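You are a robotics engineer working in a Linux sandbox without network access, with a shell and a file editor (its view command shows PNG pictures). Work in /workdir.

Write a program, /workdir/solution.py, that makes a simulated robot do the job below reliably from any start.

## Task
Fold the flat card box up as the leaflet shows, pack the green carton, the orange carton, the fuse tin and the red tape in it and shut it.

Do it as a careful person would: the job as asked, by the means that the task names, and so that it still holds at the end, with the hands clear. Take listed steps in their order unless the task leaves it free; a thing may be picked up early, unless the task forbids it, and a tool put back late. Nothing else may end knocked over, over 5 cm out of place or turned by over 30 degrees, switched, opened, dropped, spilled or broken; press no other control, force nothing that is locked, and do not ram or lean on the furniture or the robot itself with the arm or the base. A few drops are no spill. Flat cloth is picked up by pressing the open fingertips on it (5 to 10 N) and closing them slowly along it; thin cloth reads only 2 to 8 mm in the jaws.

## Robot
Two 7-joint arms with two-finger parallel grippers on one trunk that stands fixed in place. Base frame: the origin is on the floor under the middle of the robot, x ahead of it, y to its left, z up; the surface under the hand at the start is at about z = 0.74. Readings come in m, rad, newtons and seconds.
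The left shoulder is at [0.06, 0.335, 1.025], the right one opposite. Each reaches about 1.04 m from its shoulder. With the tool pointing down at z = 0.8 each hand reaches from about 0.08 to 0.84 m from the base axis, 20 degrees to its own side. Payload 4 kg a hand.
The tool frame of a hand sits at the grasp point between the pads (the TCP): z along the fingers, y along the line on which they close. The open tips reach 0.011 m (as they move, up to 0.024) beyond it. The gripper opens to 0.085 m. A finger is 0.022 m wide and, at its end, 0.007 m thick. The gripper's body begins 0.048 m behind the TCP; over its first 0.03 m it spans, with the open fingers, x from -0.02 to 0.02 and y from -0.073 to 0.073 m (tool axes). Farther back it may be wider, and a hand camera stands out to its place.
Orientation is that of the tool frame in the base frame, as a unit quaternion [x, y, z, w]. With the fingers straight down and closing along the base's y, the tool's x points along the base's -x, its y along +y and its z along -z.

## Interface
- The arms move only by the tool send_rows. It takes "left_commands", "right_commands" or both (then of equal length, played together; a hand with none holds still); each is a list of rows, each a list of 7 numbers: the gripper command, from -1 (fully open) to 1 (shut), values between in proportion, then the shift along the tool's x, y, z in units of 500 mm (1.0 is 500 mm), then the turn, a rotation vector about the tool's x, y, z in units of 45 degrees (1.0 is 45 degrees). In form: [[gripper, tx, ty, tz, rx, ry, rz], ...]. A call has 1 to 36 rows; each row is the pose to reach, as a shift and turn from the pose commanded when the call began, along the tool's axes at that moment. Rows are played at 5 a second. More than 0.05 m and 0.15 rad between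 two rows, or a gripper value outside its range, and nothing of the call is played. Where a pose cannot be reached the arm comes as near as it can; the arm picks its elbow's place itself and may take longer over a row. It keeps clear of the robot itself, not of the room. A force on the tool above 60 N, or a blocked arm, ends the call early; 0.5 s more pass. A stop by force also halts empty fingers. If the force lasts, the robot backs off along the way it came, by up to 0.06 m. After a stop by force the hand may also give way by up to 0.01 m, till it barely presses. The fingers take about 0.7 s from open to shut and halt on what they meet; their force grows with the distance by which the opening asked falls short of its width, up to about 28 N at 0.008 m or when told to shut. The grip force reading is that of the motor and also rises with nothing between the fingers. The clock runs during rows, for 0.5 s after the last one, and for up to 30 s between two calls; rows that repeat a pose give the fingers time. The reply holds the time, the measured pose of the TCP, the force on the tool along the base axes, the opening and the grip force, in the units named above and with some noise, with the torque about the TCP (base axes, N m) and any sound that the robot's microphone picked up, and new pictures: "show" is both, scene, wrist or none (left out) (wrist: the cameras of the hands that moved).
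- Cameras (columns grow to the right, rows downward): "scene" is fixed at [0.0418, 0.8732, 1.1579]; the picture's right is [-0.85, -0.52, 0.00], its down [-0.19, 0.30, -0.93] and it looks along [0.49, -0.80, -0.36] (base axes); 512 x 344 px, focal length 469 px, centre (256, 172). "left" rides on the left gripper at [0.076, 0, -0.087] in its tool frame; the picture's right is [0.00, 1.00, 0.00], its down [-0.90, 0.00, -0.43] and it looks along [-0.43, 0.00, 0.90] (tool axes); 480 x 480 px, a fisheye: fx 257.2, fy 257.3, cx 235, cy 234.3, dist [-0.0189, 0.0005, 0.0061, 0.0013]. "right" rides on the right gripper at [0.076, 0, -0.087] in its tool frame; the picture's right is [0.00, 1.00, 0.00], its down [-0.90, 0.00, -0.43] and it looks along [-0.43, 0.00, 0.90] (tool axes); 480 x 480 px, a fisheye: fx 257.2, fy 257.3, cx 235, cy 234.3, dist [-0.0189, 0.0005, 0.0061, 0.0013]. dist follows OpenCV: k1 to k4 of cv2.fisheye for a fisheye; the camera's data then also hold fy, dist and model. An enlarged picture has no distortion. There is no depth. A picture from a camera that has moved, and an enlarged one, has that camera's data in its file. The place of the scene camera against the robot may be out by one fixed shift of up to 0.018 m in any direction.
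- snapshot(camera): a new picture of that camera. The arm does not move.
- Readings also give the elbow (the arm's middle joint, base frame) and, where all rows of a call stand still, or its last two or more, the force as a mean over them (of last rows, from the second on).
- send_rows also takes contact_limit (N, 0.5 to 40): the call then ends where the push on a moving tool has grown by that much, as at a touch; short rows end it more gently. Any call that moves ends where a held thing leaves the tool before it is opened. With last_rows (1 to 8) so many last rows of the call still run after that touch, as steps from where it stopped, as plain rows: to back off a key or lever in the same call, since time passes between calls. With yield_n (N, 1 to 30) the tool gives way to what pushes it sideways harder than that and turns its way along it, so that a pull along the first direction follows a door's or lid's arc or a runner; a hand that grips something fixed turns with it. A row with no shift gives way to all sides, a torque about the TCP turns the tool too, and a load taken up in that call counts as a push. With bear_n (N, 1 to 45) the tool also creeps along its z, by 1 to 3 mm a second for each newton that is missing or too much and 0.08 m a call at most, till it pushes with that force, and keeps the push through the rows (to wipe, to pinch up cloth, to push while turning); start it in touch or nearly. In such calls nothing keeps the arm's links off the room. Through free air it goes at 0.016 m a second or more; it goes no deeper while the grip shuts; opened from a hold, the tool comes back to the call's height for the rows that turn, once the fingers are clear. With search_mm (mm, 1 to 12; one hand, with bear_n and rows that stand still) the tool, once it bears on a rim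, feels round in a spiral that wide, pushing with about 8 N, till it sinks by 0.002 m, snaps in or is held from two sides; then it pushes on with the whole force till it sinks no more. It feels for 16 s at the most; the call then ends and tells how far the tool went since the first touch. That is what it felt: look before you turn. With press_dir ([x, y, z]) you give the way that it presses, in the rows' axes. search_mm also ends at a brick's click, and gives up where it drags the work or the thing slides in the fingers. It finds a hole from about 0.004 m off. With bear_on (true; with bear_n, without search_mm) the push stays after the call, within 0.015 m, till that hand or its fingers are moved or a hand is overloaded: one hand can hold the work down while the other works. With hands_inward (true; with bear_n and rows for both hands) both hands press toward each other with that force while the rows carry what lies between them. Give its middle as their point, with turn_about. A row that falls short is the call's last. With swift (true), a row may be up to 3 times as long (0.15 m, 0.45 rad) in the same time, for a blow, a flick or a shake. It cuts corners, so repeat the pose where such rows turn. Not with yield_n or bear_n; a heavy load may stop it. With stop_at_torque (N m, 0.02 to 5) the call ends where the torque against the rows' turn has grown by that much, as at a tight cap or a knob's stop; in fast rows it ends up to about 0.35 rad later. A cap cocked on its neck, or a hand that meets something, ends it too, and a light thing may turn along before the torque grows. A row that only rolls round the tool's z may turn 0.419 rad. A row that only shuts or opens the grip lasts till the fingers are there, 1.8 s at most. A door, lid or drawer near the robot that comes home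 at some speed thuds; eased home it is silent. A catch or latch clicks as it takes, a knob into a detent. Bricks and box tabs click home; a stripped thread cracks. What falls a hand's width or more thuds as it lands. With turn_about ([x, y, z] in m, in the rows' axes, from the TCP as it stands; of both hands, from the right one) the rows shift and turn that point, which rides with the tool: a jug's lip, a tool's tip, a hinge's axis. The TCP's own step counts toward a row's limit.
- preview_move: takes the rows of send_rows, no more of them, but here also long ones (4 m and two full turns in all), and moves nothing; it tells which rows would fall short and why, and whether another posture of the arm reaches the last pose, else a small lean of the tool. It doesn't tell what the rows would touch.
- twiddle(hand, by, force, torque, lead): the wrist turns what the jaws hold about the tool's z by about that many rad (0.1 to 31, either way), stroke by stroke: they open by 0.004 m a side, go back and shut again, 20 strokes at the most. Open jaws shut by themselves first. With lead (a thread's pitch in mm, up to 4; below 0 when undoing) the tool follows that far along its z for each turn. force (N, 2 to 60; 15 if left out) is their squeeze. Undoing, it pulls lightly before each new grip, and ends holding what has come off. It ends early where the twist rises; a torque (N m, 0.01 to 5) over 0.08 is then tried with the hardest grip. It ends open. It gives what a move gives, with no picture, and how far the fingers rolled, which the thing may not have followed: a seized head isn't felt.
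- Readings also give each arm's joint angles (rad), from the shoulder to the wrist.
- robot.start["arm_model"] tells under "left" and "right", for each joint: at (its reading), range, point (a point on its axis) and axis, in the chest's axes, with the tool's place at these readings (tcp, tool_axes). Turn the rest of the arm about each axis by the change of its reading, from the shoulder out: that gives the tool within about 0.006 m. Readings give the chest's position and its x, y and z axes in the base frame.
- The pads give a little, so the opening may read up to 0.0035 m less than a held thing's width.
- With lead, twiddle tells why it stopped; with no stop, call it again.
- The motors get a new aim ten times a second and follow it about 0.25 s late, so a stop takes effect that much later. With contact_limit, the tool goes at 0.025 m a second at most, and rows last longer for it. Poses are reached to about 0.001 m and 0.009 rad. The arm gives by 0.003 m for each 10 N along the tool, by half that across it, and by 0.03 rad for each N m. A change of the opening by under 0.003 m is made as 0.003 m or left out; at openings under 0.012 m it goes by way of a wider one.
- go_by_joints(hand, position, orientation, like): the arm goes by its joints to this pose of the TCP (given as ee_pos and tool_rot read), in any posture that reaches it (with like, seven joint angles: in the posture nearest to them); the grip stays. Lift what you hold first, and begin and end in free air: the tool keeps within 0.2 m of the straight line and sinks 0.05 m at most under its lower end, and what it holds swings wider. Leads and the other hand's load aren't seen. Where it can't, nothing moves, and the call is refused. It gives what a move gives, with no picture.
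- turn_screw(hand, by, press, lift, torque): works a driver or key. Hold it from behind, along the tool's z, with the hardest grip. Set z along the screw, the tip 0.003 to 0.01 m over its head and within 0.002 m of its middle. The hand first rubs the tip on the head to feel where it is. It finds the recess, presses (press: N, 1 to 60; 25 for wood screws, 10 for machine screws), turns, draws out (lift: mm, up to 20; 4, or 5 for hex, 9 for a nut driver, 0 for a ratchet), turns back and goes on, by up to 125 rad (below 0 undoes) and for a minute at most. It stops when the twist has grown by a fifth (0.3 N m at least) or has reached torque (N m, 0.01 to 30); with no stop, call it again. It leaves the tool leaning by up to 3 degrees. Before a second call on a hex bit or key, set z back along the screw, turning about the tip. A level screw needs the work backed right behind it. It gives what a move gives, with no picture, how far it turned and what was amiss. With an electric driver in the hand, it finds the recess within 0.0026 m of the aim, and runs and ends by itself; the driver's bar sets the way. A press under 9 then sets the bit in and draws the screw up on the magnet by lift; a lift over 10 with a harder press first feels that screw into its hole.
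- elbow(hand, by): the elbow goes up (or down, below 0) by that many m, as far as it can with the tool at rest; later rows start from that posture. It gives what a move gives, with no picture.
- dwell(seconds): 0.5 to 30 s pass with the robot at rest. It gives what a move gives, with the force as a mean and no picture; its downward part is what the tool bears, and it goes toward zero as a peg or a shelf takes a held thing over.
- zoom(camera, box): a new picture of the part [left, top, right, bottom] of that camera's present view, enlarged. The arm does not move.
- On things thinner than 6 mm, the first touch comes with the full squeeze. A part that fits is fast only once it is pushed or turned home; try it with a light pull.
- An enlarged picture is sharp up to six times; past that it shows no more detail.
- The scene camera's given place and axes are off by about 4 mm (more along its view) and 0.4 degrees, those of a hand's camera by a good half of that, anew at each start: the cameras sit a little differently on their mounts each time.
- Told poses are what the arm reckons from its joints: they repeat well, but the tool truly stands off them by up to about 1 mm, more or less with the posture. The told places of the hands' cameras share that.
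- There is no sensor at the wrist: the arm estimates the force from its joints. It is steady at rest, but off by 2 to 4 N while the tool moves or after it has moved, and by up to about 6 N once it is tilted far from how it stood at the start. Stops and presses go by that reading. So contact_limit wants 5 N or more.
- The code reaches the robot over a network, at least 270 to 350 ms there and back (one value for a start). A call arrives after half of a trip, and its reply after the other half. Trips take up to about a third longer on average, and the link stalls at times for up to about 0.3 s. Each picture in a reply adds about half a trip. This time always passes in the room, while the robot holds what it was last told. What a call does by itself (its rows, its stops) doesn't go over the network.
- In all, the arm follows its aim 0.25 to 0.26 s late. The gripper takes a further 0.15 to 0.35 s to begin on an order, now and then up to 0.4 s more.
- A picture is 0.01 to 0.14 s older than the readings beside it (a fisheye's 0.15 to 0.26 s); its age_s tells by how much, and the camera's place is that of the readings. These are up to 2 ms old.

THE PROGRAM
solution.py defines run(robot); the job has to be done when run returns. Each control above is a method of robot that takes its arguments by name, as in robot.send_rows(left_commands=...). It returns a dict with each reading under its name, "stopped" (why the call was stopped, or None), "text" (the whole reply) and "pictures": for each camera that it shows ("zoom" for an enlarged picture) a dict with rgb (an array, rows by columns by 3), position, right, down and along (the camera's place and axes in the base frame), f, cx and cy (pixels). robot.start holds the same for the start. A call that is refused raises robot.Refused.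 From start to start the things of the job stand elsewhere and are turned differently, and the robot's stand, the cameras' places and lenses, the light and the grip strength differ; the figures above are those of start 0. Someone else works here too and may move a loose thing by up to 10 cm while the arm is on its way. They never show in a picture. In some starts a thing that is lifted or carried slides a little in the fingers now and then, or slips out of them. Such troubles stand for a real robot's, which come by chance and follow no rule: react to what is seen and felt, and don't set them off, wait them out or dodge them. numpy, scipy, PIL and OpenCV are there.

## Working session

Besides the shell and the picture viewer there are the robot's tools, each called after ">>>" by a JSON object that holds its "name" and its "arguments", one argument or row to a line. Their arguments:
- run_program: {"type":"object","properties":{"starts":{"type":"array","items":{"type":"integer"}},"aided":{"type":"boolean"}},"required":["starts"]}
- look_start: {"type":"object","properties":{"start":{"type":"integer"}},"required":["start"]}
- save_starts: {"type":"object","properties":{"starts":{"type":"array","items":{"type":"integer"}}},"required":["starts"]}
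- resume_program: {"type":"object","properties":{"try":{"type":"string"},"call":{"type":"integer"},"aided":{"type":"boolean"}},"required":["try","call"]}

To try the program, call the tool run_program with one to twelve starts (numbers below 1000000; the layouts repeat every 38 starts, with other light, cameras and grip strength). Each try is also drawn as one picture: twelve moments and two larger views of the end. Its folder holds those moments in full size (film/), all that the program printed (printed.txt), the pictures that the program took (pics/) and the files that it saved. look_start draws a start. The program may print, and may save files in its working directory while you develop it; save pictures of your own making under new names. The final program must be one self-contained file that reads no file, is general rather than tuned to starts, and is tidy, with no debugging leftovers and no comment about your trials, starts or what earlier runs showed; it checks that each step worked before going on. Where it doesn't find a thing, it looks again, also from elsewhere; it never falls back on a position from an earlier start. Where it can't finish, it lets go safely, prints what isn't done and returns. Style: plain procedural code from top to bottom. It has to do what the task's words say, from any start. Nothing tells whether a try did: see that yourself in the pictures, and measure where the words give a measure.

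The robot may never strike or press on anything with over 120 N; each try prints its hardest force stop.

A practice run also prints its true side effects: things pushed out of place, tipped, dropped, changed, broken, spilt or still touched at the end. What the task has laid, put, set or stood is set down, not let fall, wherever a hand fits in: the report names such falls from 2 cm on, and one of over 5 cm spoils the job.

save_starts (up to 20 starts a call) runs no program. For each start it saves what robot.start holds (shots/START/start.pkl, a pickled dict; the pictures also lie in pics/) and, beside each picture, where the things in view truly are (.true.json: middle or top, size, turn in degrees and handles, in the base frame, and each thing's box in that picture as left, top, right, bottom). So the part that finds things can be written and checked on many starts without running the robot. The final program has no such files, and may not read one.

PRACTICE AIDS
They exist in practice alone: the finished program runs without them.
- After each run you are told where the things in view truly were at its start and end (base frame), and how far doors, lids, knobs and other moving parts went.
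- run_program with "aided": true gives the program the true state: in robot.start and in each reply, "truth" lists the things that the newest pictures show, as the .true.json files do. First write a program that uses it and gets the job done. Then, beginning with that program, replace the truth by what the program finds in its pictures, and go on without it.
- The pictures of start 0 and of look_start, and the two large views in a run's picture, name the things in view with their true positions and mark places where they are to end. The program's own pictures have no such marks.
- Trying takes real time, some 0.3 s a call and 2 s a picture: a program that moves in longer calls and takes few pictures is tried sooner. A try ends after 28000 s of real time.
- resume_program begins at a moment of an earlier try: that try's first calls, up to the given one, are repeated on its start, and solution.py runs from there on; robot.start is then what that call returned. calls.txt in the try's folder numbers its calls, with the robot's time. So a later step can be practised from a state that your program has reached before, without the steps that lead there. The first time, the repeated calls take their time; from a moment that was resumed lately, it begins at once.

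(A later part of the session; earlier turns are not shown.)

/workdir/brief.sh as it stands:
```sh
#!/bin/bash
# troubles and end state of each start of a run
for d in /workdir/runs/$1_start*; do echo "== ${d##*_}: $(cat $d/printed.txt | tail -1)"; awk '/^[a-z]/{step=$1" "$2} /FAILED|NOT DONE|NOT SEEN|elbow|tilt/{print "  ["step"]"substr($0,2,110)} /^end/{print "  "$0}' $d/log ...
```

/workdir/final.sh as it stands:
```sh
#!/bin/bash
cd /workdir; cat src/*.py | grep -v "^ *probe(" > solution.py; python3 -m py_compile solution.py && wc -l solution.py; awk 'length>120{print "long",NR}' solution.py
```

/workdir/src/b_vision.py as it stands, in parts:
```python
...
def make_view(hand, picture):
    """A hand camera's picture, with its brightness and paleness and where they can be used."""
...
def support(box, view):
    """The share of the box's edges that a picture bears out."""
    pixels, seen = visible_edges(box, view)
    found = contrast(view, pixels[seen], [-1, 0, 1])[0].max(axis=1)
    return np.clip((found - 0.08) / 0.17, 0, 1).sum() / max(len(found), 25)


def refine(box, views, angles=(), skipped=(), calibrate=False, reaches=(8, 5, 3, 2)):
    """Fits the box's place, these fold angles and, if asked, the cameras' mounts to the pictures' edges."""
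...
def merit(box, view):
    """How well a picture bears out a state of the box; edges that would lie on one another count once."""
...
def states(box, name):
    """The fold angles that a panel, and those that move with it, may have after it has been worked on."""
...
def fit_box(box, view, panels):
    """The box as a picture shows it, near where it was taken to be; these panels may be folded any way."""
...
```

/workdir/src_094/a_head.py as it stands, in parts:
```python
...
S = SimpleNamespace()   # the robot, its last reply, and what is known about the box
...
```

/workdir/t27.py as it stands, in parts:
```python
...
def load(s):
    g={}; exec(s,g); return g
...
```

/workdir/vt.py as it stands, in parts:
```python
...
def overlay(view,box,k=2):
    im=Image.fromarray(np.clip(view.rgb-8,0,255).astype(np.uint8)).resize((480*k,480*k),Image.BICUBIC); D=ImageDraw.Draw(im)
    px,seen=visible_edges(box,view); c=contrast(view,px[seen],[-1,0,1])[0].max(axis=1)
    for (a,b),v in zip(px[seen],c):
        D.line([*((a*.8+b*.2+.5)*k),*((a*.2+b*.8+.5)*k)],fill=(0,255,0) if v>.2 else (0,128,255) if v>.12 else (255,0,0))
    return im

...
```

```bash
cd /workdir; diff -r src src_094 && echo "src = src_094"; ./brief.sh 094 8 | cut -c1-170
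```

```text
src = src_094
== start13: The box is folded, packed and shut.
  end lid=93 LF=87
== start17: The box is folded, packed and shut.
  end lid=93 LF=87
== start2110: The box is folded, packed and shut.
  [fold_wing right] NOT DONE call 242
  end lid=92 LF=87
== start25: The box is folded, packed and shut.
  [crease_front call] NOT DONE call 127
  end lid=93 LF=87
== start29: The box is folded, packed and shut.
  [shut_lid call] NOT DONE call 361
  end 
== start30: The box is folded, packed and shut.
  end lid=92 LF=87
== start35: The box is folded, packed and shut.
  [shut_lid call] NOT DONE call 360
  [shut_lid call] NOT DONE call 380
  [shut_lid call] NOT DONE call 400
  [shut_lid call] NOT DONE call 420
  end 
== start52: The box is folded, packed and shut.
  [fold_side left] NOT DONE call 38
  [crease_front call] NOT DONE call 147
  end lid=93 LF=87
== start5272: The box is folded, packed and shut.
  [pack red] FAILED the fingers missed the red tape call 320
  [pack red] NOT DONE call 328
  end lid=92 LF=87
== start6162: The box is folded, packed and shut.
  end lid=92 LF=87
== start6396: The box is folded, packed and shut.
  end lid=93 LF=87
== start770: The box is folded, packed and shut.
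  [pack green] FAILED the thing slipped out of the fingers call 277
  [pack green] NOT DONE call 285
  [pack red] FAILED the fingers missed the red tape call 339
  [pack red] NOT DONE call 347
  end lid=92 LF=87
```

```bash
cd /workdir && for d in runs/094_*; do echo "${d##*_}: $(awk '/^fold_back/{on=1} /^pack/{on=0} on && /look/ && /(BW|LLW|RLW|LF)[0-9]/' $d/log.txt | sed -E 's/ *look[0-9]+ . ([0-9./]+) e\([^)]*\) +/\1 /; s/lid[-0-9]+\/[-0-9]+ //; s/LF0\/0 //' | tr '\n' '|' | cut -c1-230)"; done
```

```text
start13: 0.46/0.82 BW32/33 rock1/1|0.20/0.90 LLW98/100 BW31/32 rock1/1|0.21/0.90 RLW97/98 BW30/31 rock1/1|0.85/0.25 LF53/54 BW32/32 |0.84/0.54 BW31/32 LF50/54 |
start17: 0.45/0.80 BW32/32 rock1/1|0.17/0.89 LLW98/99 BW30/31 rock1/1|0.88/0.33 RLW97/99 BW30/30 |0.84/0.24 LF55/54 BW30/30 |0.90/0.57 BW30/30 LF50/54 |
start2110: 0.44/0.75 BW32/32 rock1/1|0.20/0.88 LLW104/99 BW31/32 rock1/1|0.22/0.88 RLW18/6 BW31/31 rock1/1|0.87/0.30 RLW98/100 BW31/31 |0.85/0.19 LF54/54 BW31/31 |0.87/0.57 BW30/31 LF52/54 |
start25: 0.44/0.83 BW33/33 rock1/1|0.21/0.89 LLW97/99 BW31/32 rock1/1|0.20/0.88 RLW103/99 BW30/31 rock1/1|0.87/0.22 LF53/53 BW31/31 |0.89/0.58 BW31/31 LF50/53 |
start29: 0.52/0.87 BW32/32 rock1/1|0.26/0.91 LLW97/99 BW31/32 rock1/1|0.27/0.91 RLW98/99 BW30/31 rock1/1|0.83/0.27 LF54/54 BW31/31 |0.91/0.42 BW31/31 LF52/54 |
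start30: 0.43/0.85 BW32/33 rock1/1|0.23/0.90 LLW98/99 BW31/32 rock1/1|0.23/0.90 RLW97/99 BW30/31 rock1/1|0.89/0.22 LF55/54 BW32/31 |0.85/0.55 BW30/31 LF50/54 |
start35: 0.65/0.80 BW33/33 rock1/1|0.23/0.90 LLW104/99 BW32/32 rock1/1|0.27/0.89 RLW103/99 BW31/31 rock1/1|0.84/0.22 LF53/53 BW31/32 |0.90/0.37 BW31/32 LF53/53 |
start52: 0.38/0.85 BW33/33 rock1/1|0.23/0.89 LLW97/99 BW31/32 rock1/1|0.18/0.90 RLW97/99 BW31/31 rock1/1|0.89/0.27 LF54/54 BW32/31 |0.86/0.57 BW31/31 LF52/54 |
start5272: 0.43/0.74 BW32/32 rock1/1|0.19/0.86 LLW104/99 BW32/32 rock1/1|0.20/0.85 RLW104/99 BW31/31 rock1/1|0.85/0.21 LF54/54 BW31/31 |0.90/0.59 BW31/31 LF50/54 |
start6162: 0.56/0.85 BW32/32 rock1/1|0.24/0.91 LLW103/99 BW30/31 rock1/1|0.86/0.39 RLW97/99 BW31/31 |0.84/0.24 LF55/54 BW31/30 |0.93/0.43 BW30/30 LF53/54 |
start6396: 0.43/0.77 BW33/33 rock1/1|0.21/0.87 LLW104/99 BW32/32 rock1/1|0.21/0.84 RLW104/99 BW31/32 rock1/1|0.85/0.21 LF53/53 BW31/31 |0.91/0.33 BW31/31 LF51/53 |
start770: 0.50/0.83 BW32/33 rock1/1|0.24/0.90 LLW98/99 BW30/32 rock1/1|0.23/0.95 RLW97/99 BW30/31 rock1/1|0.87/0.25 LF52/54 BW32/32 |0.83/0.52 BW31/32 LF52/54 |
```

```bash
cd /workdir && for s in 29 35; do echo == $s; awk '/^shut_lid/{on=1} on' runs/094_start$s/log.txt | cut -c1-150 | head -32; done; echo; for d in runs/094_*; do echo "${d##*_} $(grep look $d/log.txt | tail -2 | cut -c1-80 | tr '\n' '|')"; done
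```

```text
== 29
shut_lid call 331
   .lid68e(-0.1,3.2,0.4) F[0 3 0] w0.0 tip[ 0 -1 84] FW=89 WT=93 IW=86 BW=91 lid=66 LF=54 LS=90 LFE=90 LBE=94 LLW=99 RS=90 RFE=90 RBE=93 RLW=99
   .backede(-0.1,-0.8,0.4) F[0 3 0] w0.0 tip[ 0 93 34] lid=69 LF=58
   .folde(-1.1,-1.8,0.4) F[ 1 -8  4] w0.0 tip[  2 -66  77] BW=85 lid=75 LF=105 LBE=89 RBE=89
   .tucke(-1.1,-3.8,0.4) F[ -1 -10   8] w0.0 tip[  2 -70  49] lid=85 LF=103
  look48 r 0.89 e(-4.2,0.7,0.3)  BW87/87 lid89/92 LF90/87 
  look49 r 0.83 e(-3.4,-0.6,0.2)  BW78/87 lid89/92 LF85/87 
  NOT DONE call 361
   .backede(-3.6,1.8,-0.1) F[-1  3  0] w0.0 tip[ 0 93 34] lid=92 LF=87
   .folde(-3.6,1.8,-0.1) F[1 1 1] w0.0 tip[ -1 -63  57] 
   .tucke(-3.6,1.8,-0.1) F[0 1 2] w0.0 tip[  0 -64  47] 
  look50 r 0.86 e(-4.5,0.8,-0.1)  BW87/87 lid89/94 LF90/86 
  look51 r 0.82 e(-2.7,-0.7,-0.0)  BW87/87 lid94/94 LF90/86 
end 
== 35
shut_lid call 330
   .lid68e(-1.3,3.8,0.3) F[-3  1  1] w0.0 tip[ 2 -1 85] FW=89 WT=93 IW=86 BW=91 lid=66 LF=53 LS=90 LFE=90 LBE=94 LLW=99 RS=90 RFE=90 RBE=94 RLW=99
   .backede(-1.3,-0.2,0.3) F[-2  2 -1] w0.0 tip[ 1 93 34] lid=69 LF=58
   .folde(-1.3,-1.2,-0.7) F[ -1 -12   3] w0.0 tip[  1 -66  77] BW=85 lid=76 LF=111 LBE=89 RBE=89
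   .tucke(-2.3,-3.2,0.3) F[  0 -12   7] w0.0 tip[  1 -71  50] lid=85 LF=104
  look48 r 0.87 e(-3.4,1.5,0.0)  BW87/87 lid91/92 LF90/87 
  look49 r 0.77 e(-3.3,0.3,0.1)  BW78/87 lid90/92 LF86/87 
  NOT DONE call 360
   .backede(-2.9,2.1,-0.1) F[-2  1 -1] w0.0 tip[ 0 93 34] lid=92 LF=87
   .folde(-2.9,2.1,-0.1) F[1 0 0] w0.0 tip[  0 -64  58] 
   .tucke(-2.9,2.1,-0.1) F[2 0 2] w0.0 tip[  0 -63  47] 
  look50 r 0.86 e(-0.8,1.8,-0.0)  BW87/87 lid95/94 LF90/86 
  look51 r 0.79 e(-0.1,0.6,-0.0)  BW78/87 lid90/94 LF91/86 
  NOT DONE call 380
   .backede(-0.3,2.4,-0.0) F[-2  2 -2] w0.0 tip[ 0 92 34] 
   .folde(-0.3,2.4,-0.0) F[-2 -2  1] w0.0 tip[  0 -62  56] 
   .tucke(-0.3,2.4,-0.0) F[-1  0  2] w0.0 tip[  0 -63  47] 
  look52 r 0.87 e(-0.9,1.6,-0.3)  BW87/87 lid95/94 LF90/86 
  look53 r 0.79 e(-0.4,0.4,-0.3)  BW78/87 lid90/94 LF91/86 
  NOT DONE call 400
   .backede(-0.2,2.4,-0.3) F[-2  1  0] w0.0 tip[ 0 93 34] 
   .folde(-0.2,2.4,-0.3) F[ 0 -2  1] w0.0 tip[  0 -64  56] 
   .tucke(-0.2,2.4,-0.3) F[ 0 -3  2] w0.0 tip[  1 -64  47] 
  look54 r 0.86 e(-1.1,1.8,0.1)  BW87/87 lid95/94 LF90/86 
  look55 r 0.78 e(-0.3,0.6,0.1)  BW78/87 lid90/94 LF91/86 
  NOT DONE call 420
   .backede(-0.3,1.6,0.1) F[-3  0  1] w0.0 tip[ 0 93 34] 
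   .folde(-0.3,1.6,0.1) F[ 2 -2  0] w0.0 tip[ -1 -63  56] 
   .tucke(-0.3,1.6,0.1) F[ 0 -1  1] w0.0 tip[ -1 -64  47] 
  look56 r 0.85 e(-0.8,1.6,-0.0)  BW87/87 lid95/94 LF90/86 
  look57 r 0.79 e(-0.2,0.5,0.0)  BW87/87 lid94/94 LF90/86 
end 

start13   look50 r 0.78 e(1.8,-1.1,-0.0)  BW87/87 lid95/93 LF90/87 |  look51 r 0.77 e(2.0,-1.6,-0.1)  BW87/87 lid93/93 LF90/87 |
start17   look48 r 0.84 e(-0.3,0.3,-0.4)  BW87/87 lid95/93 LF90/87 |  look49 r 0.83 e(0.3,-0.9,-0.3)  BW87/87 lid93/93 LF90/87 |
start2110   look50 r 0.83 e(0.2,-0.4,0.1)  BW87/87 lid94/92 LF90/87 |  look51 r 0.84 e(1.3,-1.4,0.1)  BW87/87 lid95/92 LF90/87 |
start25   look50 r 0.83 e(0.4,-0.2,-0.1)  BW87/87 lid94/93 LF90/87 |  look51 r 0.79 e(0.5,-0.6,-0.0)  BW87/87 lid95/93 LF90/87 |
start29   look50 r 0.86 e(-4.5,0.8,-0.1)  BW87/87 lid89/94 LF90/86 |  look51 r 0.82 e(-2.7,-0.7,-0.0)  BW87/87 lid94/94 LF90/86 |
start30   look48 r 0.80 e(2.0,-0.4,0.3)  BW87/87 lid94/92 LF90/87 |  look49 r 0.82 e(1.8,-2.1,0.3)  BW87/87 lid95/92 LF90/87 |
start35   look56 r 0.85 e(-0.8,1.6,-0.0)  BW87/87 lid95/94 LF90/86 |  look57 r 0.79 e(-0.2,0.5,0.0)  BW87/87 lid94/94 LF90/86 |
start52   look52 r 0.81 e(0.5,-0.4,0.1)  BW87/87 lid95/93 LF90/87 |  look53 r 0.85 e(1.6,-1.3,0.5)  BW87/87 lid93/93 LF90/87 |
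start5272   look51 r 0.86 e(-0.1,-0.4,-0.1)  BW87/87 lid94/92 LF90/87 |  look52 r 0.81 e(1.0,-1.1,0.1)  BW87/87 lid95/92 LF90/87 |
start6162   look52 r 0.87 e(-0.8,0.4,0.3)  BW87/87 lid94/92 LF90/87 |  look53 r 0.80 e(-0.8,-0.3,0.4)  BW87/87 lid93/92 LF89/87 |
start6396   look48 r 0.86 e(1.3,-0.4,0.4)  BW87/87 lid94/93 LF90/87 |  look49 r 0.80 e(0.5,-0.7,0.5)  BW87/87 lid95/93 LF90/87 |
start770   look55 r 0.74 e(0.9,-0.6,-0.1)  BW87/87 lid95/92 LF90/87 |  look56 r 0.85 e(1.2,-2.1,0.0)  BW87/87 lid94/92 LF90/87 |
```

```bash
cd /workdir; cat > t30.py <<'E'
from vt import *
l=pickle.load(open('runs/094_start35/look051.pkl','rb')); S.mount_error=l['mount']; v=make_view(l['hand'],l['pic'])
p=dict(l['prior'])
b,s=fit_box(p,v,['back wall']); print({k:round(float(x),3) for k,x in b.items() if k in ('x','y','back wall','lid','lid flap')},s,merit(b,v))
t={**p,**{k:l['truth'][k] for k in ('x','y','yaw','back wall','lid','lid flap')}}; print(t['x'],t['y'],t['back wall'],t['lid'],support(t,v),merit(t,v))
t2=refine(t,[v],[],reaches=(3,2)); print('refined',t2['y']-t['y'],merit(t2,v))
first=refine(p,[v],['left lid wing','right lid wing'],skipped=['back wall','lid','lid flap']); print('prior',p['y']-t['y'],'first',first['y']-t['y'])
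print(sorted([(round(float(merit({**first,**q},v)),1),*q.values()) for q in states(p,'back wall')])[-6:])
r=[overlay(v,x) for x in (b,t2)]
M=Image.new('RGB',(1920,960)); [M.paste(i,(960*k,0)) for k,i in enumerate(r)]; M.resize((1600,800)).save('lid_094.png')
E
python3 t30.py; grep -l "NOT DONE" runs/0[468][0-9]_*/log.txt | while read f; do n=$(awk '/^shut_lid/{on=1} on && /NOT DONE/' $f | wc -l); [ $n -gt 0 ] && echo $f $n; done | tail
```

```text
{'back wall': 78.0, 'lid': 90.063, 'lid flap': 91.05, 'x': 0.513, 'y': 0.004} 0.78926754 33.762754166922086
0.5134 0.003000000000000002 87.3 93.8 0.7907747 33.578116165960836
refined 0.0005252193856295833 31.26669940456295
prior 0.001837172057438853 first 0.0007070745744727561
[(31.3, 78, 95, 90), (31.5, 87, 79, 90), (32.5, 87, 95, 90), (32.9, 70, 95, 52), (37.2, 87, 93, 90), (37.3, 78, 89, 90)]
runs/045_start30/log.txt 5
runs/066_start0/log.txt 2
runs/080_start198/log.txt 1
runs/080_start2110/log.txt 6
runs/080_start2579/log.txt 1
runs/080_start2801/log.txt 1
runs/084_start3230/log.txt 1
```

View /workdir/lid_094.png

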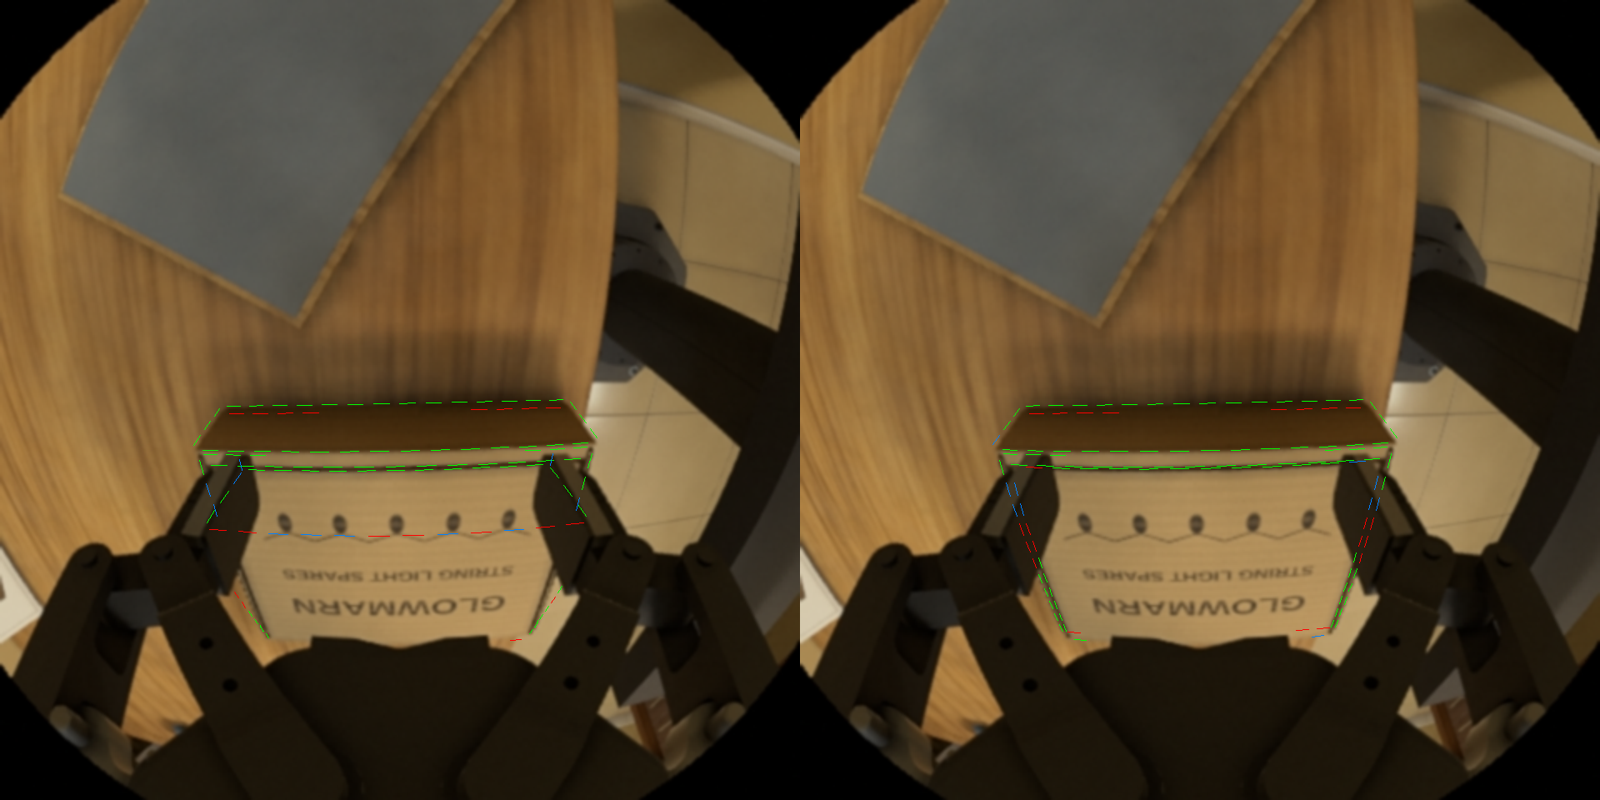

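```bash
cd /workdir; ls; wc -l src/*; cat final.sh mk.sh; cat t30.py
```

```text
__pycache__
brief.sh
crop.py
dev.py
dev_truth.py
e.py
ed1.py
ed2.py
ed3.py
ed4.py
ed5.py
ed6.py
final.sh
flap_093.png
goods_res.pkl
goods_set.pkl
last.sh
leaflet_montage.png
lg.sh
lib0.py
lib1.py
lid_094.png
looks_092.png
m.png
m770.png
m770b.png
m775.png
m782.png
mk.sh
mont.py
o17.png
o22.png
ops1.py
ops2.py
p_exp.py
p_shut.py
pics
prog.py
rs.sh
runs
shots
sol_040.py
solution.py
solution_run069.py
solution_run085.py
solution_run088.py
src
src_040
src_045
src_056
src_062
src_066
src_084
src_088
src_094
src_bak1
src_final
start0
sub.py
t1.py
t10.py
t11.py
t12.py
t13.py
t14.py
t15.py
t16.py
t17.py
t18.py
t19.py
t2.py
t20.py
t21.py
t22.pkl
t22.py
t23.py
t24.py
t25.py
t26.py
t27.py
t28.py
t29.py
t3.py
t30.py
t4.py
t5.py
t6.py
t7.py
t8.py
t9.py
tab.py
v1.py
v2.py
v3.py
vt.py
x1.py
x10.py
x11.py
x12.py
x13.py
x14.py
x15.py
x2.py
x3.py
x4.py
x5.py
x6.py
x7.py
x8.py
x9.py
x_res.py
  137 src/a_head.py
  330 src/b_vision.py
  289 src/d_motion.py
  387 src/e_fold.py
  204 src/f_pack.py
   76 src/g_run.py
 1423 total
#!/bin/bash
cd /workdir; cat src/*.py | grep -v "^ *probe(" > solution.py; python3 -m py_compile solution.py && wc -l solution.py; awk 'length>120{print "long",NR}' solution.py
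#!/bin/bash
cd /workdir; cat src/*.py "$@" > solution.py; python3 -m py_compile solution.py && wc -l solution.py
from vt import *
l=pickle.load(open('runs/094_start35/look051.pkl','rb')); S.mount_error=l['mount']; v=make_view(l['hand'],l['pic'])
p=dict(l['prior'])
b,s=fit_box(p,v,['back wall']); print({k:round(float(x),3) for k,x in b.items() if k in ('x','y','back wall','lid','lid flap')},s,merit(b,v))
t={**p,**{k:l['truth'][k] for k in ('x','y','yaw','back wall','lid','lid flap')}}; print(t['x'],t['y'],t['back wall'],t['lid'],support(t,v),merit(t,v))
t2=refine(t,[v],[],reaches=(3,2)); print('refined',t2['y']-t['y'],merit(t2,v))
first=refine(p,[v],['left lid wing','right lid wing'],skipped=['back wall','lid','lid flap']); print('prior',p['y']-t['y'],'first',first['y']-t['y'])
print(sorted([(round(float(merit({**first,**q},v)),1),*q.values()) for q in states(p,'back wall')])[-6:])
r=[overlay(v,x) for x in (b,t2)]
M=Image.new('RGB',(1920,960)); [M.paste(i,(960*k,0)) for k,i in enumerate(r)]; M.resize((1600,800)).save('lid_094.png')
```

```bash
cd /workdir; cat src/a_head.py src/b_vision.py
```

```text
"""Folds a flat card box, packs four goods in it and shuts it.

Box frame: origin on the table under the middle of the box's floor, X across the box,
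Y from the front wall toward the lid, Z up. Lengths are in metres, angles in degrees.
"""
import re
from types import SimpleNamespace

import cv2
import numpy as np
from scipy.ndimage import gaussian_filter1d, map_coordinates
from scipy.spatial.transform import Rotation

HANDS = ('left', 'right')
OWN_SIDE = {'left': np.array([0., 1., 0.]), 'right': np.array([0., -1., 0.])}
UP = np.array([0., 0., 1.])
SHOULDER = {hand: np.array([0.06, 0., 1.025]) + 0.335 * side for hand, side in OWN_SIDE.items()}
WRIST = 0.334           # from the shut fingertips to the middle of the wrist
REACH = (0.27, 0.7)     # from the shoulder to the middle of the wrist, at the least and at the most
STROKE = 0.085          # widest opening of the jaws
WORK_X = 0.52           # how far ahead of the robot the box is folded
OVER_LID = 0.26         # height at which a hand clears the lid while it stands upright
OVER_SLOPE = 0.18       # and the lid or the tray while the back wall has sprung back
TABLE = 0.74
CARD = 0.0027           # thickness of the card
SQUEEZE = 0.0035        # by how much the opening asked falls short of the width of the goods


def strip(near, far, half_near, half_far):
    return [(-half_near, near), (half_near, near), (half_far, far), (-half_far, far)]


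# Panel: (panel it hangs on, way it points when flat, place of its crease along that way,
# outline in the flat blank, beginning with the crease).
PANELS = {
    'floor': (None, (0, 1), 0., strip(-0.0815, 0.0815, 0.0965, 0.0965)),
    'front wall': ('floor', (0, -1), 0.0815, strip(-0.0815, -0.1266, 0.0995, 0.0995)),
    'wall top': ('front wall', (0, -1), 0.1266, strip(-0.1266, -0.1335, 0.0955, 0.0955)),
    'inner wall': ('wall top', (0, -1), 0.1335, strip(-0.1335, -0.1768, 0.0932, 0.0908)),
    'back wall': ('floor', (0, 1), 0.0815, strip(0.0815, 0.1263, 0.0995, 0.0995)),
    'lid': ('back wall', (0, 1), 0.1263, strip(0.1263, 0.2796, 0.0925, 0.0925)),
    'lid flap': ('lid', (0, 1), 0.2796, strip(0.2796, 0.3163, 0.087, 0.076)),
}
SIDES = {'left': -1, 'right': 1}
ENDS = {'front': -1, 'back': 1}
for side, sign in SIDES.items():
    for name, parent, way, crease, outline in (
            ('side', 'floor', (sign, 0), 0.0965,
             [(0.0965, -0.0785), (0.0965, 0.0785), (0.1413, 0.0785), (0.1413, -0.0785)]),
            ('front ear', side + ' side', (0, -1), 0.0785,
             [(0.1002, -0.0785), (0.1397, -0.0785), (0.1397, -0.1165), (0.1292, -0.1367), (0.1002, -0.1367)]),
            ('back ear', side + ' side', (0, 1), 0.0785,
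             [(0.1002, 0.0785), (0.1397, 0.0785), (0.1397, 0.1105), (0.1292, 0.131), (0.1002, 0.131)]),
            ('lid wing', 'lid', (sign, 0), 0.0925,
             [(0.0925, 0.133), (0.0925, 0.273), (0.1287, 0.259), (0.1287, 0.174), (0.118, 0.152), (0.106, 0.139)])):
        PANELS[f'{side} {name}'] = (parent, way, crease, [(sign * x, y) for x, y in outline])
FLAT = dict.fromkeys(list(PANELS)[1:], 0)
LOCKED = {name: 89.5 for name in FLAT if 'side' in name or 'front' in name} | {'wall top': 92, 'inner wall': 87}
SHUT = {'back wall': 87, 'lid': 93, 'lid flap': 90}

# For each of the goods: its size, its place in the box, its hue less that of the table's wood,
# the saturation from which that hue counts, and how pale it may be against the wood (the tin's base is bare metal).
GOODS = {
    'green carton': dict(size=(0.066, 0.038, 0.028), place=(-0.041, 0.032), hue=(35, 150), vivid=0.1, pale=0.47),
    'orange carton': dict(size=(0.06, 0.04, 0.024), place=(0.041, 0.032), hue=(-18, -4), vivid=0.2, pale=0.47),
    'fuse tin': dict(size=(0.045, 0.045, 0.02), place=(-0.04, -0.029), hue=(165, 220), vivid=0.18, pale=0.9),
    'red tape': dict(size=(0.052, 0.052, 0.019), place=(0.038, -0.029), hue=(-42, -17), vivid=0.25, pale=0.47),
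}
FAINT, CLEAR = 0.37, 0.6    # scores of a match that needs a second look and of one that does not

S = SimpleNamespace()   # the robot, its last reply, and what is known about the box


class Failed(Exception):
    """A step that could not be done."""


def require(condition, trouble):
    if not condition:
        raise Failed(trouble)


# ---------------------------------------------------------------- geometry

def unit(v):
    return np.asarray(v, float) / np.linalg.norm(v)


def turn(axis, angle):
    return Rotation.from_rotvec(unit(axis) * np.radians(angle)).as_matrix()


def cos(angle):
    return np.cos(np.radians(angle))


def sin(angle):
    return np.sin(np.radians(angle))


def level(angle):
    return np.array([cos(angle), sin(angle), 0.])


def rising(way, angle):
    """The level direction `way`, raised by `angle`."""
    return way * cos(angle) + UP * sin(angle)


def box_way(x, y, z=0.):
    """A direction of the box frame in the base frame."""
    return turn(UP, S.box['yaw']) @ (x, y, z)


def box_point(x, y, z=0.):
    """A point of the box frame in the base frame."""
    return np.array([S.box['x'], S.box['y'], TABLE]) + box_way(x, y, z)


def panel_frames(box):
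    """For each panel, the rotation and shift that take the flat blank to where the panel is.

    The box can rock about its back crease: box['on lid'] is 0 with its floor on the table, 1 with its lid there.
    """
    def folded(frame, name, angle):
        if angle == 0:
            return frame
        (rotation, shift), (_, (x, y), crease, _) = frame, PANELS[name]
        fold, hinge = turn((y, -x, 0), angle), np.array([x, y, 0]) * crease
        return rotation @ fold, shift + rotation @ (hinge - fold @ hinge)

    table = turn(UP, box['yaw']), np.array([box['x'], box['y'], TABLE + CARD / 2])
    frames = {'floor': folded(table, 'back wall', -box['on lid'] * box['back wall'])}
    for name in FLAT:
        frames[name] = folded(frames[PANELS[name][0]], name, box[name])
    return frames


# ---------------------------------------------------------------- pictures

def project(view, points):
    """Pixels at which a hand camera shows points of the base frame."""
    p = (points - view.position) @ view.axes
    radius = np.hypot(p[..., 0], p[..., 1]) + 1e-9
    angle = np.minimum(np.arctan2(radius, p[..., 2]), 1.5)
    bent = angle * np.polyval([*view.dist[::-1], 1], angle ** 2)
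    return view.centre + view.focus * p[..., :2] * (bent / radius)[..., None]


def sample(image, pixels):
    return map_coordinates(image, [pixels[..., 1], pixels[..., 0]], order=1)


def mount(view, error):
    """Places a view's camera, given the error of its mount (shift in mm, turn in degrees)."""
    view.position = view.told_position + view.told_axes @ error[:3] / 1000
    view.axes = view.told_axes @ Rotation.from_rotvec(np.radians(error[3:])).as_matrix()


def make_view(hand, picture):
    """A hand camera's picture, with its brightness and paleness and where they can be used."""
    rgb = cv2.GaussianBlur(picture['rgb'].astype(np.float32), (0, 0), 0.7) + 8
    view = SimpleNamespace(
        hand=hand, rgb=rgb, dist=np.array(picture['dist']), told_position=np.array(picture['position']),
        told_axes=np.column_stack([picture['right'], picture['down'], picture['along']]),
        centre=np.array([picture['cx'], picture['cy']]), focus=np.array([picture['f'], picture['fy']]),
        layers=[np.log(rgb[..., 1]), 1.6 * np.log(rgb[..., 2] / rgb[..., 0])])
    mount(view, S.mount_error[hand])
    dark = (rgb.max(axis=2) < 0.3 * np.percentile(rgb[..., 0], 75)).astype(np.uint8)
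    dark = cv2.dilate(cv2.morphologyEx(dark, cv2.MORPH_OPEN, np.ones((7, 7))), np.ones((9, 9)))
    dark[:4] = dark[-4:] = dark[:, :4] = dark[:, -4:] = 1
    view.clear = 1 - dark.astype(np.float32)
    return view


def cut_edges():
    """Cuts the panels' outlines into short pieces: panel, both ends, outward normal, whether on a crease."""
    pieces = []
    for name, (parent, _, _, outline) in PANELS.items():
        corners = np.array([(x, y, 0) for x, y in outline])
        for k, (a, b) in enumerate(zip(corners, np.roll(corners, -1, axis=0))):
            outward = unit(np.cross(b - a, UP))
            outward *= np.sign(outward @ (a - corners.mean(axis=0)))
            ends = np.linspace(a, b, round(np.linalg.norm(b - a) / 0.014) + 1)
            for start, end in zip(ends, ends[1:]):
                beyond = tuple(((start + end) / 2 + outward * 0.0003)[:2] * 1000)
                joined = any(cv2.pointPolygonTest(np.float32(other[3]) * 1000, beyond, False) > 0
                             for other in PANELS.values())
                on_crease = k == 0 and parent is not None
                if on_crease or not joined:
                    pieces.append((name, (start, end), outward, on_crease))
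    panel, ends, outward, on_crease = map(np.array, zip(*pieces))
    return SimpleNamespace(panel=panel, ends=ends, outward=outward, on_crease=on_crease,
                           index=np.array([list(PANELS).index(name) for name in panel]),
                           parent=np.array([list(PANELS).index(PANELS[name][0] or name) for name in panel]))


EDGES = cut_edges()


def edge_lines(box, eye, frames=None):
    """The ends of the edge pieces in the base frame, on the line that an eye sees of each."""
    rotations, shifts = map(np.array, zip(*(frames or panel_frames(box)).values()))
    rotation, parent_normal = rotations[EDGES.index], rotations[EDGES.parent, :, 2]
    ends = np.einsum('nij,nkj->nki', rotation, EDGES.ends) + shifts[EDGES.index, None]
    normal, outward = rotation[:, :, 2], np.einsum('nij,nj->ni', rotation, EDGES.outward)
    sees_face, sees_parent, sees_cut = (np.sum((eye - ends[:, 0]) * way, axis=1, keepdims=True) > 0
                                        for way in (normal, parent_normal, outward))
    at_crease = (normal + parent_normal) * np.where(sees_face & sees_parent, 1, -0.7)
    at_cut = normal * np.where(sees_cut, 0, 2 * sees_face - 1)
    return ends + np.where(EDGES.on_crease[:, None], at_crease, at_cut)[:, None] * CARD / 2


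def sharp_edges(box):
    """Which edge pieces stand out: the cut ones and those on a folded crease."""
    return ~EDGES.on_crease | np.array([abs(box.get(name, 0)) > 30 for name in PANELS])[EDGES.index]


def visible_edges(box, view):
    """The edge pieces in a picture: their ends in pixels and which of them nothing hides."""
    frames = panel_frames(box)
    ends = edge_lines(box, view.position, frames)
    pixels = project(view, ends)
    seen = sharp_edges(box) & (sample(view.clear, pixels).min(axis=1) > 0.9)
    seen &= np.linalg.norm(pixels[:, 1] - pixels[:, 0], axis=1) > 3
    for name, (rotation, shift) in frames.items():
        eye, points = (view.position - shift) @ rotation, (ends.mean(axis=1) - shift) @ rotation
        behind = seen & (points[:, 2] * np.sign(eye[2]) < -CARD * 0.7)
        if behind.any():
            hit = (eye + (points[behind] - eye) * (eye[2] / (eye[2] - points[behind, 2]))[:, None])[:, :2]
            corners = np.array(PANELS[name][3])
            along, to_hit = np.roll(corners, -1, axis=0) - corners, hit[:, None] - corners
            hand_side = np.sign(along[:, 0] * to_hit[..., 1] - along[:, 1] * to_hit[..., 0])
            seen[behind] = abs(hand_side.sum(axis=1)) < len(corners)
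    return pixels, seen


def contrast(view, ends, offsets):
    """How sharply a picture changes across edge pieces, at offsets (pixels) along their normals."""
    along = ends[:, 1] - ends[:, 0]
    normal = along[:, ::-1] * (1, -1) / np.linalg.norm(along, axis=1)[:, None]
    spots = ends[:, :1] + along[:, None] * np.linspace(0.1, 0.9, 5)[:, None]
    spots = spots[:, :, None] + normal[:, None, None] * np.asarray(offsets)[:, None]
    step = normal[:, None, None]
    change = sum((sample(layer, spots + step) - sample(layer, spots - step)) ** 2 for layer in view.layers)
    return np.sqrt(change).mean(axis=1), normal


def support(box, view):
    """The share of the box's edges that a picture bears out."""
    pixels, seen = visible_edges(box, view)
    found = contrast(view, pixels[seen], [-1, 0, 1])[0].max(axis=1)
    return np.clip((found - 0.08) / 0.17, 0, 1).sum() / max(len(found), 25)


def refine(box, views, angles=(), skipped=(), calibrate=False, reaches=(8, 5, 3, 2)):
    """Fits the box's place, these fold angles and, if asked, the cameras' mounts to the pictures' edges."""
    keys = ['x', 'y', 'yaw', *angles]
    scale = np.array([0.001, 0.001, 0.2] + [1.] * len(angles))
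    hands = HANDS if calibrate else ()
    prior = np.array([0.02] * 3 + [0.25] * len(angles) + [0.4, 0.4, 0.4, 4, 4, 4] * len(hands))

    def apply(values):
        for k, hand in enumerate(hands):
            S.mount_error[hand] = values[len(keys) + 6 * k:][:6]
            for view in views:
                if view.hand == hand:
                    mount(view, S.mount_error[hand])
        return {**box, **{key: box[key] + change for key, change in zip(keys, values[:len(keys)] * scale)}}

    def across(values):
        trial = apply(values)
        frames = panel_frames(trial)
        return np.concatenate([
            np.sum(project(view, edge_lines(trial, view.position, frames)[seen]).mean(axis=1) * normal, axis=1)
            for view, seen, normal in used])

    values = np.concatenate([np.zeros(len(keys)), *(S.mount_error[hand] for hand in hands)])
    for reach in reaches:
        used, shift, weight = [], [], []
        offsets = np.arange(-reach - 1, reach + 1.1, 0.25)
        for view in views:
            pixels, seen = visible_edges(apply(values), view)
            seen &= ~np.isin(EDGES.panel, skipped)
            found, normal = contrast(view, pixels[seen], offsets)
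            found = gaussian_filter1d(found, 4, axis=1)
            best = np.argmax(found * np.exp(-0.3 * (offsets / reach) ** 2), axis=1)
            used.append((view, seen, normal))
            shift.append(offsets[best])
            weight.append(np.clip((found.max(axis=1) - 0.07) / 0.15, 0, 1) * (abs(offsets[best]) <= reach))
        shift, weight, base = np.concatenate(shift), np.concatenate(weight), across(values)
        slope = np.column_stack([(across(values + 0.1 * e) - base) / 0.1 for e in np.eye(len(values))])
        change = np.zeros(len(values))
        for spread in np.geomspace(reach, 0.8, 6):
            trust = weight / (1 + ((shift - slope @ change) / spread) ** 2) ** 2
            change = np.linalg.solve(slope.T * trust @ slope + np.diag(prior ** 2),
                                     slope.T * trust @ shift - prior ** 2 * values)
        values = values + change
    return apply(values)


def plan_view(image, view, xs, ys, z):
    """A picture redrawn from straight above on the plane at height z; rows go along x, columns along y."""
    points = np.stack(np.meshgrid(xs, ys, [z], indexing='ij'), axis=-1)[:, :, 0]
    return cv2.remap(image, project(view, points).astype(np.float32), None, cv2.INTER_LINEAR)


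def search(box, views, span):
    """The box's best place within `span` of where it was taken to be, turned any way."""
    cell, margin, slack = 0.004, 88, int(span / 0.004)
    grid = np.arange(-margin - slack, margin + slack + 1) * cell
    middle = np.array([box['x'], box['y'], TABLE])
    ends = (edge_lines(box, middle + UP) - middle) @ turn(UP, box['yaw'])
    spots, along = ends.mean(axis=1), ends[:, 1] - ends[:, 0]
    storey = np.round((spots[:, 2] - CARD) / 0.011)
    useful = sharp_edges(box) & (storey < 11) & (abs(along[:, 2]) < 0.01)
    maps = {}
    for height in np.unique(storey[useful]):
        total, count = 0, 0.3
        for view in views:
            plans = [plan_view(cv2.GaussianBlur(image, (0, 0), 1.2), view, middle[0] + grid, middle[1] + grid,
                               TABLE + CARD + height * 0.011) for image in (*view.layers, view.clear)]
            clear = cv2.erode(plans.pop(), np.ones((3, 3))) > 0.99
            slopes = [np.gradient(plan) for plan in plans]
            change = [np.hypot(*(dy * cos(a) - dx * sin(a) for dx, dy in slopes)) for a in range(0, 180, 15)]
            total, count = total + np.clip(np.array(change) / 0.15, 0, 1) * clear, count + clear
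        maps[height] = [cv2.GaussianBlur(m, (0, 0), 1) - cv2.GaussianBlur(m, (0, 0), 5) for m in total / count]
    best, size = (-np.inf,), 2 * slack + 1
    for yaw in range(-180, 180, 2):
        cells = np.round(spots @ turn(UP, yaw).T / cell).astype(int) + margin
        slant = np.round((np.degrees(np.arctan2(along[:, 1], along[:, 0])) + yaw) / 15).astype(int) % 12
        score = sum(maps[z][k][i:i + size, j:j + size]
                    for z, k, (i, j, _) in zip(storey[useful], slant[useful], cells[useful]))
        best = max(best, (score.max(), yaw, *np.unravel_index(score.argmax(), score.shape)))
    return {**box, 'x': box['x'] + (best[2] - slack) * cell, 'y': box['y'] + (best[3] - slack) * cell,
            'yaw': best[1]}


def merit(box, view):
    """How well a picture bears out a state of the box; edges that would lie on one another count once."""
    pixels, seen = visible_edges(box, view)
    pixels = pixels[seen]
    marks = np.clip((contrast(view, pixels, [-1, 0, 1])[0].max(axis=1) - 0.06) / 0.14, 0, 1)
    start, along = pixels[:, 0], pixels[:, 1] - pixels[:, 0]
    apart = pixels.mean(axis=1)[:, None] - start
    share = np.clip(np.sum(apart * along, axis=2) / np.sum(along ** 2, axis=1), 0, 1)
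    crowd = np.sum(np.linalg.norm(apart - share[..., None] * along, axis=2) < 2.5, axis=1)
    return np.sum((marks - 0.4) / np.maximum(crowd, 1) * np.minimum(np.linalg.norm(along, axis=1) / 12, 1))


def states(box, name):
    """The fold angles that a panel, and those that move with it, may have after it has been worked on."""
    if name.endswith('side'):
        ears = [name.replace('side', end + ' ear') for end in ENDS]
        return [{name: a, **dict.fromkeys(ears, -40 if a > 83 else 0)} for a in range(0, 103, 3)]
    if name.endswith('ear') and box['front wall'] < 80:
        return [{name: a, name.split()[0] + ' side': wall} for wall in (54, 62, 70, 78, 86) for a in range(-44, 110, 4)]
    if name == 'front wall':
        lying = [(top // 11, top, top // 15) for top in range(0, 64, 9)]
        half_up = [(wall, top, inner) for wall in (20, 35, 44, 52, 60) for top in (35, 50, 64)
                   for inner in (4, 35, 55, 77)]
        return [{name: wall, 'wall top': top, 'inner wall': inner}
                for wall, top, inner in (*lying, *half_up, (90, 94, 86))]
    if name == 'back wall':
        return ([{name: a, 'lid': 0} for a in range(0, 50, 2)]
                + [{name: a, 'lid': b, 'lid flap': 90 if a + b > 165 else 52}
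                   for a in (46, 54, 62, 70, 78, 87) for b in range(5, 96, 3 if a < 87 else 2)])
    if name.endswith('ear'):
        return [{name: a} for a in range(int(box[name]) - 20, 112, 2)]
    return [{name: a, 'back wall': box['back wall'] + by} for by in range(-4, 5) for a in range(0, 112, 4)]


def fit_box(box, view, panels):
    """The box as a picture shows it, near where it was taken to be; these panels may be folded any way."""
    choices = [states(box, name) for name in panels]
    loose = [name for choice in choices for name in choice[-1]]
    kept = {name: box[name] for name in FLAT if name not in loose}
    springy = [name for name in FLAT if box[name] != LOCKED.get(name) and (name != 'back wall' or box[name] < 45)]
    box = refine(box, [view], [name for name in springy if abs(kept.get(name, 0)) > 10], skipped=loose)
    for _ in range(2):
        box = {**box, **kept}
        slid = [{'x': box['x'] - by * sin(box['yaw']), 'y': box['y'] + by * cos(box['yaw'])}
                for by in np.linspace(-0.009, 0.009, 13)]
        for choice in (*choices, slid):
            box = max(({**box, **state} for state in choice), key=lambda trial: merit(trial, view))
        box = refine(box, [view], [name for name in springy if abs(box[name]) > 10], reaches=(3, 2))
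    return {**box, **kept}, support(box, view)


def rim(name, size, yaws):
    """Points round the foot of one of the goods, from its middle, and the outward normal at each, for each yaw."""
    if 'carton' in name:
        outward = np.repeat(1j ** np.arange(4), 6)
        points = outward * (1 + 1j * np.tile(np.linspace(-0.85, 0.85, 6), 4))
    else:
        points = outward = np.exp(2j * np.pi * np.arange(24) / 24)
    points = (points.real * size[0] + 1j * points.imag * size[1]) / 2
    turned = np.exp(1j * np.radians(yaws))[:, None]
    return [np.stack([v.real, v.imag, 0 * v.real], axis=-1) for v in (points * turned, outward * turned)]


def tint(view, name):
    """For each pixel: 1 in the colour of this one of the goods, 0 where pale as in a glare or on metal, else -1."""
    hue, vivid, light = cv2.split(cv2.cvtColor(np.maximum(view.rgb - 8, 0), cv2.COLOR_RGB2HSV))
    wood = (vivid > 0.35) & (view.clear > 0)
    low, high = GOODS[name]['hue']
    own = ((hue - np.median(hue[wood]) - low) % 360 < high - low) & (vivid > GOODS[name]['vivid'])
    light /= np.median(light[wood])
    pale = (vivid < GOODS[name]['pale'] * np.median(vivid[wood])) & (light > 0.45) & (view.clear > 0)
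    return np.float32(np.where(own & (light > 0.25), 1, np.where(pale, 0, -1)))


def likeness(view, image, name, size, places, gap):
    """How like one of the goods a picture (log colours and tint) is at each place (x, y, z of the foot, yaw)."""
    def look(points):
        return cv2.remap(image, project(view, points).astype(np.float32), None, cv2.INTER_LINEAR,
                         borderMode=cv2.BORDER_REPLICATE)

    def edge(line):
        across, along = (np.linalg.norm((look(line - way * gap) - look(line + way * gap))[..., :3], axis=-1)
                         for way in (outward, np.cross(outward, UP)))
        return (across / (across + 0.3) + (across - along) / (across + along + 0.03)) / 2

    foot, outward = rim(name, size, places[:, 3])
    foot, top = foot + places[:, None, :3], UP * size[2]
    outline = foot + top * (np.sum((view.position - foot) * outward, axis=-1, keepdims=True) < 0)
    colour = look(foot + top - outward * 0.005)[..., 3] - np.maximum(look(outline + outward * 2 * gap)[..., 3], 0)
    edges = (edge(foot + top) + edge(outline)) / 2
    return edges.mean(axis=1) - 0.5 * edges.std(axis=1) + 0.25 * colour.mean(axis=1)


def match_good(view, name, size):
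    """Where a picture shows one of the goods best. The best places are scattered anew, ever more finely."""
    height, colour, random = size[2], tint(view, name), np.random.default_rng(0)
    image = np.dstack([np.log(view.rgb), colour])
    xs, ys = np.arange(0.24, 0.72, 0.005), np.arange(-0.3, 0.3, 0.005) + min(view.position[1], 0.02)
    likely = cv2.blur(plan_view(colour + 1, view, xs, ys, TABLE + 0.007 + height), (6, 6))
    i, j = np.nonzero(likely >= min(0.6, likely.max()))
    places = np.column_stack([xs[i], ys[j], np.full(len(i), TABLE + 0.007), random.uniform(0, 180, len(i))])
    for spread in np.geomspace(0.007, 0.0008, 12):
        scores = likeness(view, image, name, size, places, max(spread, 0.0015))
        kept = places[np.argsort(-scores)[:int(spread * 8000)]]
        places = np.repeat(kept, 600 // len(kept), axis=0)
        change = random.normal(size=places.shape) * spread * (0.5, 0.5, 1, 700 + 4e5 * spread)
        change[:, 2] = np.clip(places[:, 2] + change[:, 2], TABLE, TABLE + 0.012) - places[:, 2]
        sight = (places[:, :2] - view.position[:2]) / (places[:, 2:3] + height - view.position[2])
        change[:, :2] += sight * change[:, 2:3]
        places = np.vstack([kept, places + change])
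    return SimpleNamespace(score=scores.max(), foot=kept[0, :3], yaw=kept[0, 3], size=size)


def spot_good(view, name):
    """The best match for one of the goods; a carton that matches poorly may have fallen on its side."""
    length, width, height = GOODS[name]['size']
    matches = [match_good(view, name, (length, width, height))]
    if 'carton' in name and matches[0].score < 0.75:
        matches.append(match_good(view, name, (length, height, width)))
    return max(matches, key=lambda good: good.score)


def spot_goods(view):
    """The goods that a picture shows. Where two seem to lie in one place, the better match has it."""
    seen = {}
    for name, good in sorted(((name, spot_good(view, name)) for name in GOODS), key=lambda item: -item[1].score):
        if good.score > FAINT and all(np.linalg.norm(good.foot - taken.foot) > 0.03 for taken in seen.values()):
            seen[name] = good
    return seen
```

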